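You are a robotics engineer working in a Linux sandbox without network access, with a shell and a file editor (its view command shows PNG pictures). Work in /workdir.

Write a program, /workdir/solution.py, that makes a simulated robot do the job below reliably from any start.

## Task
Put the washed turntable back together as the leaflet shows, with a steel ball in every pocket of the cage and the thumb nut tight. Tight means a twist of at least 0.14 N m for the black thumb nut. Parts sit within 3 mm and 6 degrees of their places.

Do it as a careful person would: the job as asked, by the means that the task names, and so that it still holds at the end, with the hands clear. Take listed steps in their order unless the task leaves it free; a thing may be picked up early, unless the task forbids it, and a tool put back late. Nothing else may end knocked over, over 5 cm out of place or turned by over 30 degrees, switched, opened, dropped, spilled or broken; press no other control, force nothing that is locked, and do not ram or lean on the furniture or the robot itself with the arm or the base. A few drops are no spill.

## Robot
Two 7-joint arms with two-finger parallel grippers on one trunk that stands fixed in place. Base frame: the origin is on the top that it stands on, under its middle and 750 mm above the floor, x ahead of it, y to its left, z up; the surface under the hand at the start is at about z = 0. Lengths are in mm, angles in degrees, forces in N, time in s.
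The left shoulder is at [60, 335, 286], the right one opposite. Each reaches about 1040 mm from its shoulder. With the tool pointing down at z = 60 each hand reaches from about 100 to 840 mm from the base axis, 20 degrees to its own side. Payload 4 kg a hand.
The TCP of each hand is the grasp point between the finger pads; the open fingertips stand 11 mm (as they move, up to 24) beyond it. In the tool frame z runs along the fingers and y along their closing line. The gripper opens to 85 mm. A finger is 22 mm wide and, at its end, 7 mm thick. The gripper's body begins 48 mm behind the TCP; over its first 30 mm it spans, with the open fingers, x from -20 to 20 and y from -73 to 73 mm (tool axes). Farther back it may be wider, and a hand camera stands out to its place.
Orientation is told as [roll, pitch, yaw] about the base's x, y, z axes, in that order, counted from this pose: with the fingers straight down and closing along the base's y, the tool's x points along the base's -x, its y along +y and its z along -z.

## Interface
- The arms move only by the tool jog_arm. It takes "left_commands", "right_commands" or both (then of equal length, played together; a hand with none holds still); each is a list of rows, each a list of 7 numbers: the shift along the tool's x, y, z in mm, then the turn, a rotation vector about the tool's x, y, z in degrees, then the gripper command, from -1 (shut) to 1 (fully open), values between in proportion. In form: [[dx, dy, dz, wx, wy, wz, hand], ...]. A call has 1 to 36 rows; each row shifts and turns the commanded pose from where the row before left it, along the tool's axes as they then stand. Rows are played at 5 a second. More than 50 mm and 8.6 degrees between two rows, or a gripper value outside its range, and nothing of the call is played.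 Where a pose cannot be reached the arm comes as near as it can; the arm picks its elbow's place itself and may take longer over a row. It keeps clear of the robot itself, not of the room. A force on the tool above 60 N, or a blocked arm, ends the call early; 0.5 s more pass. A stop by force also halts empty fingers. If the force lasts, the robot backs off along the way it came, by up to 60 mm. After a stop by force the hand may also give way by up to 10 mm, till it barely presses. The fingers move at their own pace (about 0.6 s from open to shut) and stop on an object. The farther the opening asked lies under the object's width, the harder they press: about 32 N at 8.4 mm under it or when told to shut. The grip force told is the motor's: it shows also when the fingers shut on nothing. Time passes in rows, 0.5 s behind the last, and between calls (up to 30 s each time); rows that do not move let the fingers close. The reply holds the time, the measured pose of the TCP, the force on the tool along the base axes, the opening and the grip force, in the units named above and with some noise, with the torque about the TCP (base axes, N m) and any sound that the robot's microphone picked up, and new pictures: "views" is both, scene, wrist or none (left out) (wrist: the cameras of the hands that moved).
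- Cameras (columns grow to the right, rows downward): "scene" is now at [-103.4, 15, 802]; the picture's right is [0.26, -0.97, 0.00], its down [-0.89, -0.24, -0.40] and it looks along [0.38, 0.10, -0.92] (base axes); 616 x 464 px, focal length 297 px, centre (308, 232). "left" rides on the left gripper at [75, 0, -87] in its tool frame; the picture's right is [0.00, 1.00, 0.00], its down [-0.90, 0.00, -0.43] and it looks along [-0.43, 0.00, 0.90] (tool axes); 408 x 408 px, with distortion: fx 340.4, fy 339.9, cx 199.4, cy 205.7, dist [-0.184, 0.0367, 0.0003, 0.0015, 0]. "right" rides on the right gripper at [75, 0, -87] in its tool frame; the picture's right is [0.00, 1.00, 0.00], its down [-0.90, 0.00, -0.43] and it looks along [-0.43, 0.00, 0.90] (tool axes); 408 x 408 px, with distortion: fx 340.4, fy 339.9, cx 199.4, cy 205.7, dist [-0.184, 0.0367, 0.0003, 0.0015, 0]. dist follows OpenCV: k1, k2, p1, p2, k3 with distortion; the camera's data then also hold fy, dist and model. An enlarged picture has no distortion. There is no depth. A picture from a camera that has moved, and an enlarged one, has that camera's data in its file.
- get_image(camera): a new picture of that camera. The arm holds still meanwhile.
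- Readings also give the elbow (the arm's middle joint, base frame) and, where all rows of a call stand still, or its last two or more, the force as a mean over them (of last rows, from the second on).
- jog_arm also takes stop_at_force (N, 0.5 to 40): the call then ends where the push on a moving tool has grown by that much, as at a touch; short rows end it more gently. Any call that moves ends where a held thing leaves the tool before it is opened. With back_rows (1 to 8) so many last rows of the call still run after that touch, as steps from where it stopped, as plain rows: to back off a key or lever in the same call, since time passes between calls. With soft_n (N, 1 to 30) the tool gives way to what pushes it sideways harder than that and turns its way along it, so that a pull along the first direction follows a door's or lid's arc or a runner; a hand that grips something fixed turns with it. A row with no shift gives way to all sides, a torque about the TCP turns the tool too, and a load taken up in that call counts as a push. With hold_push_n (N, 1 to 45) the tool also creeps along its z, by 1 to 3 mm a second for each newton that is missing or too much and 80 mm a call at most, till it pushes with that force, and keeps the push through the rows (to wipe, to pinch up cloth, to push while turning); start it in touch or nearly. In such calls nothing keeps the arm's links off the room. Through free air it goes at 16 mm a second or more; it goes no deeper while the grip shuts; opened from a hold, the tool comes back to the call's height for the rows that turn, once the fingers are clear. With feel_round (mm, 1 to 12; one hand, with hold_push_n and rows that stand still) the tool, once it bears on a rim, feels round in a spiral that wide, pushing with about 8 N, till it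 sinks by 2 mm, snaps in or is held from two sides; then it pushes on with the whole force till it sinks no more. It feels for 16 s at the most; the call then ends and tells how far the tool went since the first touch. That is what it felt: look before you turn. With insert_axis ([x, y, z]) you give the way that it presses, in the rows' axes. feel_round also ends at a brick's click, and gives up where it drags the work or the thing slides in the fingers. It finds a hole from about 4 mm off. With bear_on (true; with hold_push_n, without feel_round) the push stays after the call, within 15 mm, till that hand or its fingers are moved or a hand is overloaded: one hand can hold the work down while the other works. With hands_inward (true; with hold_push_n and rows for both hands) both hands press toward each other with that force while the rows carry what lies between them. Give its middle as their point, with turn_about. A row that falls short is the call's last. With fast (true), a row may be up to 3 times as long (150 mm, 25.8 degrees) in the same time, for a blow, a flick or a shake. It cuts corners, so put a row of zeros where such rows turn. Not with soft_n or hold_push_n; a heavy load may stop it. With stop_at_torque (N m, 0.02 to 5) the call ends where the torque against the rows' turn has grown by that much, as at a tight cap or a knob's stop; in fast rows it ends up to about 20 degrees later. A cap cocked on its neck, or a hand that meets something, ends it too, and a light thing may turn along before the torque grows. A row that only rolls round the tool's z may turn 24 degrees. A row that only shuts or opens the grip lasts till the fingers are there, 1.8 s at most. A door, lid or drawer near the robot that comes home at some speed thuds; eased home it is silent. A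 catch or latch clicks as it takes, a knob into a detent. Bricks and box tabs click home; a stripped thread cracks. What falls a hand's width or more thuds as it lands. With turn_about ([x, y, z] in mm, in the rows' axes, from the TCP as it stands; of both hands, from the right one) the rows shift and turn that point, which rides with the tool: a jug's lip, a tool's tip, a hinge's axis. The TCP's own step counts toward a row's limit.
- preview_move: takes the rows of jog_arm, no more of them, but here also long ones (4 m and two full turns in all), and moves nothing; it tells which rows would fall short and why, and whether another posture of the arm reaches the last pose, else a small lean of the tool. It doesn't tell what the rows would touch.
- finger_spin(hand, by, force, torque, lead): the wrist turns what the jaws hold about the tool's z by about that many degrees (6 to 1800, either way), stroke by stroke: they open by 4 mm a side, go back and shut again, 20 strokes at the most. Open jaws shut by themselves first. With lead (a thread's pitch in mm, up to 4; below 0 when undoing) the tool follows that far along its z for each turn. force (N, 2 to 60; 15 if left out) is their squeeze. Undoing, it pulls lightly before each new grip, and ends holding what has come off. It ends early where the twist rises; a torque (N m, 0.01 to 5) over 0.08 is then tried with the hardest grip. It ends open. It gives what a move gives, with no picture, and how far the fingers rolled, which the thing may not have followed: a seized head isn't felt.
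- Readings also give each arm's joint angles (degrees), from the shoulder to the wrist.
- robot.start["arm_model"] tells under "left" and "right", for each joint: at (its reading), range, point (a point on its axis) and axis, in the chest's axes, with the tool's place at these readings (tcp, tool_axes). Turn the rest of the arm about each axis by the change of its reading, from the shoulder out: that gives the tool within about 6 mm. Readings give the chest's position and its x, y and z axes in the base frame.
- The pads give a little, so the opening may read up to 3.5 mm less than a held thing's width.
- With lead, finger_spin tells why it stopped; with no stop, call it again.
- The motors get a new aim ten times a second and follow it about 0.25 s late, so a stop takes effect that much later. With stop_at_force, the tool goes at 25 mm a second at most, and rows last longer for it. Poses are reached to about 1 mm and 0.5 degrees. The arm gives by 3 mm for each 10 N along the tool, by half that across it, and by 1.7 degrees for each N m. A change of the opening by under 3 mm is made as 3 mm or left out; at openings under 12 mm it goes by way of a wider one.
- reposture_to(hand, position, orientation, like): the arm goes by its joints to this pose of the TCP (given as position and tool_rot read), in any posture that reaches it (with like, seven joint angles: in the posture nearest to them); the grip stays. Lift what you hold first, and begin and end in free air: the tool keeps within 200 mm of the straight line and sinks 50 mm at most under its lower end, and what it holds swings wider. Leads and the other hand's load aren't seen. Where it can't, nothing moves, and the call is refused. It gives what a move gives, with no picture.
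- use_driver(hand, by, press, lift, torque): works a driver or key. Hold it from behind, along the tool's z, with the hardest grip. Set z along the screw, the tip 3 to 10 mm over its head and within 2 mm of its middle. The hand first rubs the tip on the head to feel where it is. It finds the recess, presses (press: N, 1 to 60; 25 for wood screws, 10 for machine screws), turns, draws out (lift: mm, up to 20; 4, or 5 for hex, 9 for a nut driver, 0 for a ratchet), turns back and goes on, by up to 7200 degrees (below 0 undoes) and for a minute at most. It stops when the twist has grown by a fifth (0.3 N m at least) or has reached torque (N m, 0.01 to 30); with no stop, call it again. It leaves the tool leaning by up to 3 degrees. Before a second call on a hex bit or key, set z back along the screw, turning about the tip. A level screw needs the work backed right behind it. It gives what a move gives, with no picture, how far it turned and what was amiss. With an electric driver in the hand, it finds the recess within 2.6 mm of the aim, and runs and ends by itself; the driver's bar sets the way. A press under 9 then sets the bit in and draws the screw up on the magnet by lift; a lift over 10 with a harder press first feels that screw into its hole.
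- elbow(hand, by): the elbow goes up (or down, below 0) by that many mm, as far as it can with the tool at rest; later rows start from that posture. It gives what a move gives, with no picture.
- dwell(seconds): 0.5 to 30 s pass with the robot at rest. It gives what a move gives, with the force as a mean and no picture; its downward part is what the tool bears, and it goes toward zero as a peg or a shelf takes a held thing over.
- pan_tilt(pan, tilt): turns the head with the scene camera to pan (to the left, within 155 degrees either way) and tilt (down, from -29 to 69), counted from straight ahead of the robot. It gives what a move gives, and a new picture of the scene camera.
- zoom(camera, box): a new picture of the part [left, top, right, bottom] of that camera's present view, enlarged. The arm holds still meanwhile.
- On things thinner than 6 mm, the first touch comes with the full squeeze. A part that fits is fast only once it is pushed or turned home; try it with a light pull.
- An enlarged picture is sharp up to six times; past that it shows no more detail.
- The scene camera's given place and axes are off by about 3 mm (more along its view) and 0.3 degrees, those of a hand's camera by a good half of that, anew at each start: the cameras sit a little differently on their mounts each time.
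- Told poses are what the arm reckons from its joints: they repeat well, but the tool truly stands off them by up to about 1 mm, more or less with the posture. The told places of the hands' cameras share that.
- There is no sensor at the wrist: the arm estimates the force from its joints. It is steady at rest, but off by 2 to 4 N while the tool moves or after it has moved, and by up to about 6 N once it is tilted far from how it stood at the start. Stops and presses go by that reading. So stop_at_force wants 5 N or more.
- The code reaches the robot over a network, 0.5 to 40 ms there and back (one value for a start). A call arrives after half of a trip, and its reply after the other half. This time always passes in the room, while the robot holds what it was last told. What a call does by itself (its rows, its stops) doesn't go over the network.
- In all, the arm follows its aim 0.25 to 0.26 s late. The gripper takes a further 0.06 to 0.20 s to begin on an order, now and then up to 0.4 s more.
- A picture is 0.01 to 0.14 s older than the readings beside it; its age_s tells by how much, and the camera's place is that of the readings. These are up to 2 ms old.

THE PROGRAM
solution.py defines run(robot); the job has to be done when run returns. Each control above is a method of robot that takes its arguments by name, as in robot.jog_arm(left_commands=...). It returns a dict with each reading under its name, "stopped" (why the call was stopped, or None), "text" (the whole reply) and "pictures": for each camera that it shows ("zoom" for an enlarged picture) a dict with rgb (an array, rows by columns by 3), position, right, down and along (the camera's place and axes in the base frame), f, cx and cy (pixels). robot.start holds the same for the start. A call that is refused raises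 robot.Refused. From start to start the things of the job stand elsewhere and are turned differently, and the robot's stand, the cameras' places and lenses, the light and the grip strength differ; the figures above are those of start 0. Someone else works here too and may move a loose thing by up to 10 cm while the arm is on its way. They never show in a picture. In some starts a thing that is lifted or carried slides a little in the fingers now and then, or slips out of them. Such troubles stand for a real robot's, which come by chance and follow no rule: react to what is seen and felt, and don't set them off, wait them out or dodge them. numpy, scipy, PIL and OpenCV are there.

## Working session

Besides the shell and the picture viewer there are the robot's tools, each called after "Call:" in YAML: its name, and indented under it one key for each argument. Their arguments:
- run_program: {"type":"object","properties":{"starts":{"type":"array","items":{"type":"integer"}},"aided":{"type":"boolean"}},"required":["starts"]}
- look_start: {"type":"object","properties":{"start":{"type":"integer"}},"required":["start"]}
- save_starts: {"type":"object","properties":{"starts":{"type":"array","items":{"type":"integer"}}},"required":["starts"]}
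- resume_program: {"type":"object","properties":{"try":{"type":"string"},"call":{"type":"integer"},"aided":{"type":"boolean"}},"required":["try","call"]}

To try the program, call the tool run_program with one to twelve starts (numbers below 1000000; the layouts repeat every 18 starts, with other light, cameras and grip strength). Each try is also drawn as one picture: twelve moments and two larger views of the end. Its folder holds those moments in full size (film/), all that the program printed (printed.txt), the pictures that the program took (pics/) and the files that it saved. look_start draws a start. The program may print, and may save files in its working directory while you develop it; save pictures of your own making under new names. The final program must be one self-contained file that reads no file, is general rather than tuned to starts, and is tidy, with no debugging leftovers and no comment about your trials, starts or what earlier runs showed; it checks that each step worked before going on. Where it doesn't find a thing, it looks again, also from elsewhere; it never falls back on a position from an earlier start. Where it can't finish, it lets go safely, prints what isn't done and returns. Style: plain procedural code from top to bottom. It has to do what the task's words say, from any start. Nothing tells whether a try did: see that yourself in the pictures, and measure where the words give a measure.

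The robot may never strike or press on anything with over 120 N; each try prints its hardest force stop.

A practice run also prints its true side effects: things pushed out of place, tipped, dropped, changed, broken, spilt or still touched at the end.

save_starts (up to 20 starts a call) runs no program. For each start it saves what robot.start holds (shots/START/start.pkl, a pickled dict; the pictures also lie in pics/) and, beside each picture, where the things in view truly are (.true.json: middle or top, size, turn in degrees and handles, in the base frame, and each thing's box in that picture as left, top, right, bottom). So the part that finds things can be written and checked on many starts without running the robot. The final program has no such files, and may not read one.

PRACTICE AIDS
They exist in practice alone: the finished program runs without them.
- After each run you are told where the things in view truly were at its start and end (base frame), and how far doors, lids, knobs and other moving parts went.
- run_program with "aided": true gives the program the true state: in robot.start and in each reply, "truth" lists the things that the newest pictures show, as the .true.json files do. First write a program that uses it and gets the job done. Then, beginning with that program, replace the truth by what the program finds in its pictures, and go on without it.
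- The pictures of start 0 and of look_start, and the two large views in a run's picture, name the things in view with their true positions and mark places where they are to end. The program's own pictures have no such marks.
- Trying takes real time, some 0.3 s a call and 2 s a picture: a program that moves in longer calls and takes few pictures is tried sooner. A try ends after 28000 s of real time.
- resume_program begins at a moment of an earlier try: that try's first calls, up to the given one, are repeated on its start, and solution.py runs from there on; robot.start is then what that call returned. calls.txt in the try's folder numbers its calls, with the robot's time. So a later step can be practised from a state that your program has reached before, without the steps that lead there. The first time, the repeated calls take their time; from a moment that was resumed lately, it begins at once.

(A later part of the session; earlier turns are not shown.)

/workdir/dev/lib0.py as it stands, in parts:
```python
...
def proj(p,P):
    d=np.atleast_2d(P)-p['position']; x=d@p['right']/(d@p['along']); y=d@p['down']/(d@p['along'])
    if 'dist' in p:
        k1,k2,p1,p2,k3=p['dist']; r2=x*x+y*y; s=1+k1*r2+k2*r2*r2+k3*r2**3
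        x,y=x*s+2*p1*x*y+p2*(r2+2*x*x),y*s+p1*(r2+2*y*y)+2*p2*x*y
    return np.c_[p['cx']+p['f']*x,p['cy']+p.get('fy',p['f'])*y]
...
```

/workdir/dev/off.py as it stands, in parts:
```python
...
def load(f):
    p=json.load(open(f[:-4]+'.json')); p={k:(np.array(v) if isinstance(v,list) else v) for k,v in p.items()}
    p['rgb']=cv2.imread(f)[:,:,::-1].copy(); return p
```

Call:
run_program:
  starts: [9,10,11,12,13,14,15,16,17]
  aided: true

```text
start 9: the program ran to its end; ended at 29 s after 35 calls; force stops 0; side effects: none; picture: runs/007_start9/film.png
truly, at the start (base frame, mm): turntable foot middle [356.0, 144.0, 54.0], turned -90.0 degrees; yellow ball cage middle [214.0, 365.0, 17.0], turned 101.0 degrees; steel ball middle [478.0, 225.0, 18.0], turned 9.0 degrees; steel ball middle [274.0, 22.0, 18.0], turned -165.0 degrees; turntable hub middle [374.0, -13.0, 22.0], turned -169.0 degrees; brass collar middle [448.0, -187.0, 14.0], turned -132.0 degrees; white turntable plate middle [416.0, 419.0, 37.0], turned -90.0 degrees; black thumb nut middle [189.0, 51.0, 14.0], turned 119.0 degrees; turntable ware board middle [356.0, 144.0, 6.0], turned -90.0 degrees; turntable leaflet middle [625.0, 115.0, 133.0], turned -91.0 degrees
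truly, at the end (base frame, mm): turntable foot middle [356.0, 144.0, 54.0], turned -90.0 degrees; yellow ball cage middle [214.0, 365.0, 17.0], turned 101.0 degrees; steel ball middle [209.0, 111.0, 18.0], turned -46.0 degrees; steel ball middle [328.0, -152.0, 18.0], turned 169.0 degrees; steel ball middle [228.0, -143.0, 18.0], turned 116.0 degrees; steel ball middle [140.0, -47.0, 8.0], turned 59.0 degrees; steel ball middle [274.0, 22.0, 18.0], turned -165.0 degrees; turntable hub middle [374.0, -13.0, 22.0], turned -169.0 degrees; brass collar middle [448.0, -187.0, 14.0], turned -132.0 degrees; white turntable plate middle [416.0, 419.0, 37.0], turned -90.0 degrees; black thumb nut middle [189.0, 51.0, 14.0], turned 119.0 degrees; turntable ware board middle [356.0, 144.0, 6.0], turned -90.0 degrees
6 [[478.0, 225.0, 18.0], [274.0, 22.0, 18.0], [209.0, 111.0, 18.0], [228.0, -143.0, 18.0], [140.0, -47.0, 8.0], [328.0, -152.0, 18.0]]

start 10: the program ran to its end; ended at 32 s after 41 calls; force stops 0; side effects: none; picture: runs/007_start10/film.png
truly, at the start (base frame, mm): turntable foot middle [297.0, 88.0, 54.0], turned -90.0 degrees; yellow ball cage middle [123.0, 172.0, 15.0], turned 0.0 degrees; steel ball middle [483.0, -169.0, 8.0], turned -97.0 degrees; steel ball middle [245.0, -132.0, 18.0], turned 101.0 degrees; steel ball middle [416.0, -173.0, 18.0], turned -68.0 degrees; steel ball middle [366.0, -251.0, 18.0], turned -35.0 degrees; steel ball middle [153.0, -34.0, 18.0], turned -74.0 degrees; steel ball middle [429.0, -21.0, 18.0], turned 164.0 degrees; turntable hub middle [107.0, -129.0, 18.0], turned -3.0 degrees; brass collar middle [387.0, -64.0, 14.0], turned -172.0 degrees; white turntable plate middle [387.0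, 457.0, 37.0], turned -100.0 degrees; black thumb nut middle [150.0, 33.0, 17.0], turned -114.0 degrees; turntable leaflet middle [576.0, 98.0, 133.0], turned -92.0 degrees; turntable ware board middle [297.0, 88.0, 6.0], turned -90.0 degrees
truly, at the end (base frame, mm): turntable foot middle [297.0, 88.0, 54.0], turned -90.0 degrees; yellow ball cage middle [123.0, 172.0, 15.0], turned 0.0 degrees; steel ball middle [483.0, -169.0, 8.0], turned -97.0 degrees; steel ball middle [245.0, -132.0, 18.0], turned 101.0 degrees; steel ball middle [416.0, -173.0, 18.0], turned -68.0 degrees; steel ball middle [366.0, -251.0, 18.0], turned -35.0 degrees; steel ball middle [153.0, -34.0, 18.0], turned -74.0 degrees; turntable hub middle [107.0, -129.0, 18.0], turned -3.0 degrees; brass collar middle [387.0, -64.0, 14.0], turned -172.0 degrees; white turntable plate middle [387.0, 457.0, 37.0], turned -100.0 degrees; black thumb nut middle [150.0, 33.0, 17.0], turned -114.0 degrees
12 [[483.0, -169.0, 8.0], [245.0, -132.0, 18.0], [416.0, -173.0, 18.0], [366.0, -251.0, 18.0], [153.0, -34.0, 18.0], [429.0, -21.0, 18.0]]

start 11: the program ran to its end; ended at 30 s after 38 calls; force stops 0; side effects: none; picture: runs/007_start11/film.png
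truly, at the start (base frame, mm): turntable foot middle [356.0, 144.0, 54.0], turned -90.0 degrees; yellow ball cage middle [440.0, 324.0, 17.0], turned 171.0 degrees; steel ball middle [300.0, -153.0, 18.0], turned 177.0 degrees; steel ball middle [405.0, -70.0, 18.0], turned 32.0 degrees; turntable hub middle [421.0, -16.0, 22.0], turned -90.0 degrees; brass collar middle [344.0, -201.0, 14.0], turned -139.0 degrees; white turntable plate middle [354.0, 505.0, 37.0], turned 82.0 degrees; black thumb nut middle [210.0, 93.0, 17.0], turned 42.0 degrees; turntable leaflet middle [627.0, 123.0, 133.0], turned -90.0 degrees; turntable ware board middle [356.0, 144.0, 6.0], turned -90.0 degrees
truly, at the end (base frame, mm): turntable foot middle [356.0, 144.0, 54.0], turned -90.0 degrees; yellow ball cage middle [440.0, 324.0, 17.0], turned 171.0 degrees; steel ball middle [201.0, -186.0, 18.0], turned 150.0 degrees; steel ball middle [300.0, -153.0, 18.0], turned 177.0 degrees; steel ball middle [405.0, -70.0, 18.0], turned 32.0 degrees; turntable hub middle [421.0, -16.0, 22.0], turned -90.0 degrees; brass collar middle [344.0, -201.0, 14.0], turned -139.0 degrees; white turntable plate middle [354.0, 505.0, 37.0], turned 82.0 degrees; black thumb nut middle [210.0, 93.0, 17.0], turned 42.0 degrees; turntable ware board middle [356.0, 144.0, 6.0], turned -90.0 degrees
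9 [[300.0, -153.0, 18.0], [405.0, -70.0, 18.0], [271.0, 306.0, 18.0], [211.0, 168.0, 18.0], [198.0, 9.0, 18.0], [201.0, -186.0, 18.0]]

start 12: the program ran to its end; ended at 28 s after 38 calls; force stops 0; side effects: none; picture: runs/007_start12/film.png
truly, at the start (base frame, mm): turntable foot middle [379.0, 166.0, 54.0], turned 77.0 degrees; yellow ball cage middle [198.0, 304.0, 17.0], turned 102.0 degrees; steel ball middle [489.0, -170.0, 18.0], turned -57.0 degrees; steel ball middle [358.0, -157.0, 18.0], turned -118.0 degrees; turntable hub middle [170.0, -123.0, 18.0], turned -122.0 degrees; brass collar middle [373.0, -111.0, 14.0], turned 116.0 degrees; white turntable plate middle [385.0, 495.0, 37.0], turned 97.0 degrees; black thumb nut middle [256.0, -175.0, 17.0], turned -97.0 degrees; turntable leaflet middle [630.0, 128.0, 133.0], turned -90.0 degrees; turntable ware board middle [356.0, 144.0, 6.0], turned -90.0 degrees
truly, at the end (base frame, mm): turntable foot middle [379.0, 166.0, 54.0], turned 77.0 degrees; yellow ball cage middle [198.0, 304.0, 17.0], turned 102.0 degrees; steel ball middle [203.0, -17.0, 18.0], turned 95.0 degrees; steel ball middle [489.0, -170.0, 18.0], turned -57.0 degrees; steel ball middle [169.0, 12.0, 8.0], turned 68.0 degrees; steel ball middle [358.0, -157.0, 18.0], turned -118.0 degrees; turntable hub middle [170.0, -123.0, 18.0], turned -122.0 degrees; brass collar middle [373.0, -111.0, 14.0], turned 116.0 degrees; white turntable plate middle [385.0, 495.0, 37.0], turned 97.0 degrees; black thumb nut middle [256.0, -175.0, 17.0], turned -97.0 degrees; turntable ware board middle [356.0, 144.0, 6.0], turned -90.0 degrees
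9 [[489.0, -170.0, 18.0], [358.0, -157.0, 18.0], [198.0, 219.0, 18.0], [197.0, 187.0, 18.0], [203.0, -17.0, 18.0], [169.0, 12.0, 8.0]]

start 13: the program ran to its end; ended at 32 s after 35 calls; force stops 0; side effects: none; picture: runs/007_start13/film.png
truly, at the start (base frame, mm): turntable foot middle [356.0, 144.0, 54.0], turned -90.0 degrees; yellow ball cage middle [215.0, 387.0, 17.0], turned 34.0 degrees; steel ball middle [311.0, -185.0, 18.0], turned 72.0 degrees; steel ball middle [481.0, 51.0, 18.0], turned -166.0 degrees; steel ball middle [497.0, -144.0, 18.0], turned -62.0 degrees; turntable hub middle [423.0, -67.0, 22.0], turned 77.0 degrees; brass collar middle [267.0, 19.0, 14.0], turned -64.0 degrees; white turntable plate middle [412.0, 511.0, 37.0], turned 98.0 degrees; black thumb nut middle [178.0, -149.0, 7.0], turned 114.0 degrees; turntable ware board middle [356.0, 144.0, 6.0], turned -90.0 degrees; turntable leaflet middle [626.0, 128.0, 133.0], turned -91.0 degrees
truly, at the end (base frame, mm): turntable foot middle [356.0, 144.0, 54.0], turned -90.0 degrees; yellow ball cage middle [215.0, 387.0, 17.0], turned 34.0 degrees; steel ball middle [311.0, -185.0, 18.0], turned 72.0 degrees; steel ball middle [257.0, -132.0, 18.0], turned 94.0 degrees; steel ball middle [163.0, -82.0, 8.0], turned -79.0 degrees; steel ball middle [497.0, -144.0, 18.0], turned -62.0 degrees; turntable hub middle [423.0, -67.0, 22.0], turned 77.0 degrees; brass collar middle [267.0, 19.0, 14.0], turned -64.0 degrees; white turntable plate middle [412.0, 511.0, 37.0], turned 98.0 degrees; black thumb nut middle [178.0, -149.0, 7.0], turned 114.0 degrees; turntable ware board middle [356.0, 144.0, 6.0], turned -90.0 degrees
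6 [[311.0, -185.0, 18.0], [481.0, 51.0, 18.0], [497.0, -144.0, 18.0], [210.0, 230.0, 18.0], [257.0, -132.0, 18.0], [163.0, -82.0, 8.0]]

start 14: the program ran to its end; ended at 33 s after 38 calls; force stops 0; side effects: none; picture: runs/007_start14/film.png
truly, at the start (base frame, mm): turntable foot middle [356.0, 144.0, 54.0], turned -90.0 degrees; yellow ball cage middle [201.0, 343.0, 17.0], turned -166.0 degrees; steel ball middle [411.0, -150.0, 18.0], turned -124.0 degrees; steel ball middle [331.0, -18.0, 18.0], turned -117.0 degrees; steel ball middle [423.0, -73.0, 18.0], turned -45.0 degrees; turntable hub middle [421.0, -16.0, 22.0], turned -90.0 degrees; brass collar middle [247.0, -166.0, 14.0], turned 95.0 degrees; white turntable plate middle [352.0, 518.0, 37.0], turned 179.0 degrees; black thumb nut middle [539.0, -150.0, 7.0], turned -34.0 degrees; turntable leaflet middle [628.0, 131.0, 133.0], turned -90.0 degrees; turntable ware board middle [356.0, 144.0, 6.0], turned -90.0 degrees
truly, at the end (base frame, mm): turntable foot middle [356.0, 144.0, 54.0], turned -90.0 degrees; yellow ball cage middle [201.0, 343.0, 17.0], turned -166.0 degrees; steel ball middle [411.0, -150.0, 18.0], turned -124.0 degrees; steel ball middle [204.0, -189.0, 18.0], turned 44.0 degrees; steel ball middle [173.0, -2.0, 8.0], turned -104.0 degrees; steel ball middle [331.0, -18.0, 18.0], turned -117.0 degrees; steel ball middle [423.0, -73.0, 18.0], turned -45.0 degrees; turntable hub middle [421.0, -16.0, 22.0], turned -90.0 degrees; brass collar middle [247.0, -166.0, 14.0], turned 95.0 degrees; white turntable plate middle [352.0, 518.0, 37.0], turned 179.0 degrees; black thumb nut middle [539.0, -150.0, 7.0], turned -34.0 degrees; turntable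 ware board middle [356.0, 144.0, 6.0], turned -90.0 degrees
9 [[411.0, -150.0, 18.0], [331.0, -18.0, 18.0], [423.0, -73.0, 18.0], [200.0, -62.0, 18.0], [173.0, -2.0, 8.0], [204.0, -189.0, 18.0]]

start 15: the program ran to its end; ended at 25 s after 41 calls; force stops 0; side effects: none; picture: runs/007_start15/film.png
truly, at the start (base frame, mm): turntable foot middle [346.0, 49.0, 54.0], turned -90.0 degrees; yellow ball cage middle [198.0, 289.0, 17.0], turned 54.0 degrees; steel ball middle [276.0, -200.0, 18.0], turned 29.0 degrees; steel ball middle [435.0, -288.0, 18.0], turned -70.0 degrees; steel ball middle [187.0, -68.0, 18.0], turned -12.0 degrees; steel ball middle [505.0, -192.0, 18.0], turned -114.0 degrees; steel ball middle [357.0, -287.0, 18.0], turned -170.0 degrees; turntable hub middle [411.0, -111.0, 22.0], turned -90.0 degrees; brass collar middle [324.0, -170.0, 14.0], turned 177.0 degrees; white turntable plate middle [391.0, 405.0, 37.0], turned 88.0 degrees; black thumb nut middle [452.0, -238.0, 17.0], turned -95.0 degrees; turntable leaflet middle [620.0, 30.0, 133.0], turned -90.0 degrees; turntable ware board middle [346.0, 49.0, 6.0], turned -90.0 degrees
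truly, at the end (base frame, mm): turntable foot middle [346.0, 49.0, 54.0], turned -90.0 degrees; yellow ball cage middle [198.0, 289.0, 17.0], turned 54.0 degrees; steel ball middle [276.0, -200.0, 18.0], turned 29.0 degrees; steel ball middle [435.0, -288.0, 18.0], turned -70.0 degrees; steel ball middle [187.0, -68.0, 18.0], turned -12.0 degrees; steel ball middle [505.0, -192.0, 18.0], turned -114.0 degrees; steel ball middle [357.0, -287.0, 18.0], turned -170.0 degrees; turntable hub middle [411.0, -111.0, 22.0], turned -90.0 degrees; brass collar middle [324.0, -170.0, 14.0], turned 177.0 degrees; white turntable plate middle [391.0, 405.0, 37.0], turned 88.0 degrees; black thumb nut middle [452.0, -238.0, 17.0], turned -95.0 degrees
12 [[276.0, -200.0, 18.0], [435.0, -288.0, 18.0], [187.0, -68.0, 18.0], [505.0, -192.0, 18.0], [357.0, -287.0, 18.0], [187.0, 97.0, 18.0]]

start 16: the program ran to its end; ended at 34 s after 41 calls; force stops 0; side effects: none; picture: runs/007_start16/film.png
truly, at the start (base frame, mm): turntable foot middle [369.0, 200.0, 54.0], turned 112.0 degrees; yellow ball cage middle [209.0, 311.0, 17.0], turned 7.0 degrees; steel ball middle [230.0, -143.0, 18.0], turned -60.0 degrees; steel ball middle [154.0, -4.0, 8.0], turned -169.0 degrees; steel ball middle [538.0, -118.0, 8.0], turned 21.0 degrees; steel ball middle [382.0, -191.0, 18.0], turned -179.0 degrees; steel ball middle [204.0, -124.0, 18.0], turned 121.0 degrees; turntable hub middle [370.0, 21.0, 22.0], turned -90.0 degrees; brass collar middle [405.0, -117.0, 14.0], turned 123.0 degrees; white turntable plate middle [378.0, 517.0, 37.0], turned -151.0 degrees; black thumb nut middle [273.0, -150.0, 17.0], turned 81.0 degrees; turntable leaflet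 middle [620.0, 130.0, 133.0], turned -90.0 degrees; turntable ware board middle [356.0, 144.0, 6.0], turned -90.0 degrees
truly, at the end (base frame, mm): turntable foot middle [369.0, 200.0, 54.0], turned 112.0 degrees; yellow ball cage middle [209.0, 311.0, 17.0], turned 7.0 degrees; steel ball middle [230.0, -143.0, 18.0], turned -60.0 degrees; steel ball middle [154.0, -4.0, 8.0], turned -169.0 degrees; steel ball middle [538.0, -118.0, 8.0], turned 21.0 degrees; steel ball middle [382.0, -191.0, 18.0], turned -179.0 degrees; steel ball middle [204.0, -124.0, 18.0], turned 121.0 degrees; turntable hub middle [370.0, 21.0, 22.0], turned -90.0 degrees; brass collar middle [405.0, -117.0, 14.0], turned 123.0 degrees; white turntable plate middle [378.0, 517.0, 37.0], turned -151.0 degrees; black thumb nut middle [273.0, -150.0, 17.0], turned 81.0 degrees; turntable ware board middle [356.0, 144.0, 6.0], turned -90.0 degrees
12 [[230.0, -143.0, 18.0], [154.0, -4.0, 8.0], [538.0, -118.0, 8.0], [382.0, -191.0, 18.0], [204.0, -124.0, 18.0], [206.0, 144.0, 18.0]]

start 17: the program ran to its end; ended at 31 s after 38 calls; force stops 0; side effects: none; picture: runs/007_start17/film.png
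truly, at the start (base frame, mm): turntable foot middle [389.0, 194.0, 54.0], turned -24.0 degrees; yellow ball cage middle [202.0, 300.0, 17.0], turned -66.0 degrees; steel ball middle [409.0, -106.0, 18.0], turned 37.0 degrees; steel ball middle [511.0, -131.0, 18.0], turned -29.0 degrees; turntable hub middle [366.0, 19.0, 22.0], turned 161.0 degrees; brass collar middle [313.0, -207.0, 14.0], turned -141.0 degrees; white turntable plate middle [334.0, 508.0, 37.0], turned 22.0 degrees; black thumb nut middle [232.0, -127.0, 17.0], turned 84.0 degrees; turntable leaflet middle [620.0, 130.0, 133.0], turned -90.0 degrees; turntable ware board middle [356.0, 144.0, 6.0], turned -90.0 degrees
truly, at the end (base frame, mm): turntable foot middle [389.0, 194.0, 54.0], turned -24.0 degrees; yellow ball cage middle [202.0, 300.0, 17.0], turned -66.0 degrees; steel ball middle [212.0, 60.0, 18.0], turned -147.0 degrees; steel ball middle [185.0, -11.0, 8.0], turned 76.0 degrees; steel ball middle [199.0, -189.0, 18.0], turned 9.0 degrees; steel ball middle [409.0, -106.0, 18.0], turned 37.0 degrees; steel ball middle [271.0, -121.0, 18.0], turned -77.0 degrees; steel ball middle [511.0, -131.0, 18.0], turned -29.0 degrees; turntable hub middle [366.0, 19.0, 22.0], turned 161.0 degrees; brass collar middle [313.0, -207.0, 14.0], turned -141.0 degrees; white turntable plate middle [334.0, 508.0, 37.0], turned 22.0 degrees; black thumb nut middle [232.0, -127.0, 17.0], turned 84.0 degrees; turntable ware board middle [356.0, 144.0, 6.0], turned -90.0 degrees
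9 [[409.0, -106.0, 18.0], [511.0, -131.0, 18.0], [212.0, 60.0, 18.0], [185.0, -11.0, 8.0], [271.0, -121.0, 18.0], [199.0, -189.0, 18.0]]
```

```bash
cd /workdir; mkdir -p data; for i in $(seq 0 17); do cp runs/00[67]_start$i/log.pkl data/s$i.pkl; done; python3 - <<'E'
import pickle,cv2,numpy as np
D=[pickle.load(open(f'data/s{i}.pkl','rb')) for i in range(18)]
rows=[]
for kind,n in (('ball',3),('collar',1),('nut',1)):
    ims=[cv2.resize(l[3]['rgb'][:,:,::-1],(100,100),interpolation=cv2.INTER_AREA) for d in D for l in d['looks'] if l[0]['name'].endswith(kind)]
    for k in range(0,len(ims),18): rows.append(np.hstack(ims[k:k+18]))
cv2.imwrite('tmp/a.png',np.vstack(rows))
E
```

```text
(no output)
```

View /workdir/tmp/a.png

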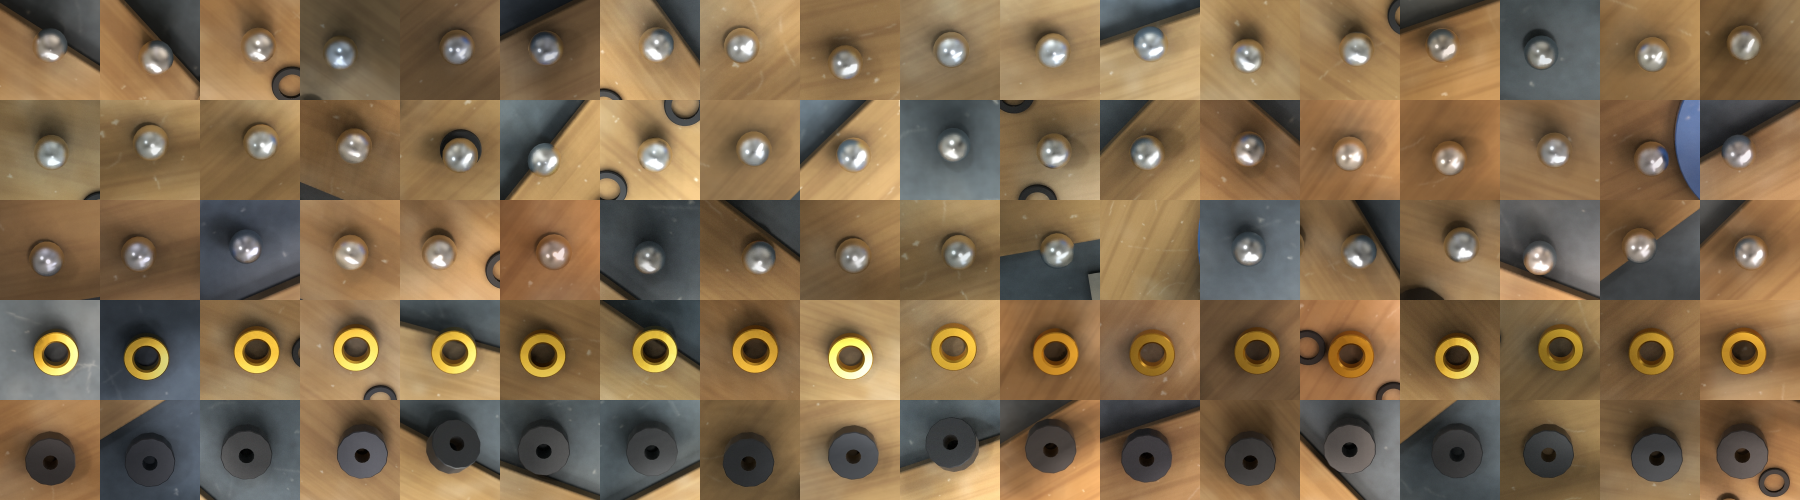

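```bash
cd /workdir; python3 - <<'E'
import pickle,cv2,numpy as np,sys
sys.path.insert(0,'dev')
from lib0 import proj
D=[pickle.load(open(f'data/s{i}.pkl','rb')) for i in range(18)]
for l in D[15]['looks']: print(l[0]['name'],l[0]['centre'],l[1],l[4][0])
rows=[]
for kind in ('ball','collar','nut'):
    ims=[]
    for d in D:
        for t in d['truth']:
            if t['name'].endswith(kind):
                best=max(d['tiles'],key=lambda p:min(*proj(p,t['centre'])[0],*([616,464]-proj(p,t['centre'])[0])))
                u=proj(best,t['centre'])[0]
                ims.append(cv2.resize(cv2.getRectSubPix(best['rgb'][:,:,::-1].copy(),(56,56),tuple(map(float,u))),(84,84),interpolation=cv2.INTER_CUBIC))
    for k in range(0,len(ims),18): rows.append(np.hstack(ims[k:k+18]))
cv2.imwrite('tmp/a.png',np.vstack(rows))
cv2.imwrite('tmp/b.png',np.hstack([D[i]['scene']['rgb'][:,:,::-1] for i in(0,9,10)]))
print([round(d['scene']['f']) for d in D],[d['scene']['position'][2] for d in D],[round(d['looks'][0][2]['f']) for d in D])
E
```

```text
turntable foot [346.0, 49.0, 54.0] left [345.8  49.9 170.6]
steel ball [357.0, -287.0, 18.0] right [ 356.7 -285.6  140.6]
black thumb nut [452.0, -238.0, 17.0] right [ 453.1 -238.6  140.2]
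steel ball [505.0, -192.0, 18.0] right [ 503.9 -191.8  140.1]
brass collar [324.0, -170.0, 14.0] right [ 322.9 -170.1  139.4]
turntable hub [411.0, -111.0, 22.0] right [ 411.8 -110.4  139.6]
steel ball [187.0, 97.0, 18.0] right [343.1 -46.8 139.7]
yellow ball cage [198.0, 289.0, 17.0] right [343.4 -45.4 140.6]
[297, 252, 303, 300, 262, 310, 240, 270, 249, 233, 316, 289, 265, 238, 282, 312, 319, 286] [np.float64(807.2), np.float64(807.0), np.float64(807.1), np.float64(807.2), np.float64(806.9), np.float64(807.0), np.float64(807.0), np.float64(807.2), np.float64(807.1), np.float64(807.0), np.float64(807.1), np.float64(807.0), np.float64(807.2), np.float64(807.1), np.float64(807.1), np.float64(807.0), np.float64(807.1), np.float64(807.1)] [340, 340, 340, 340, 340, 340, 340, 340, 340, 340, 340, 340, 340, 340, 340, 340, 340, 340]
```

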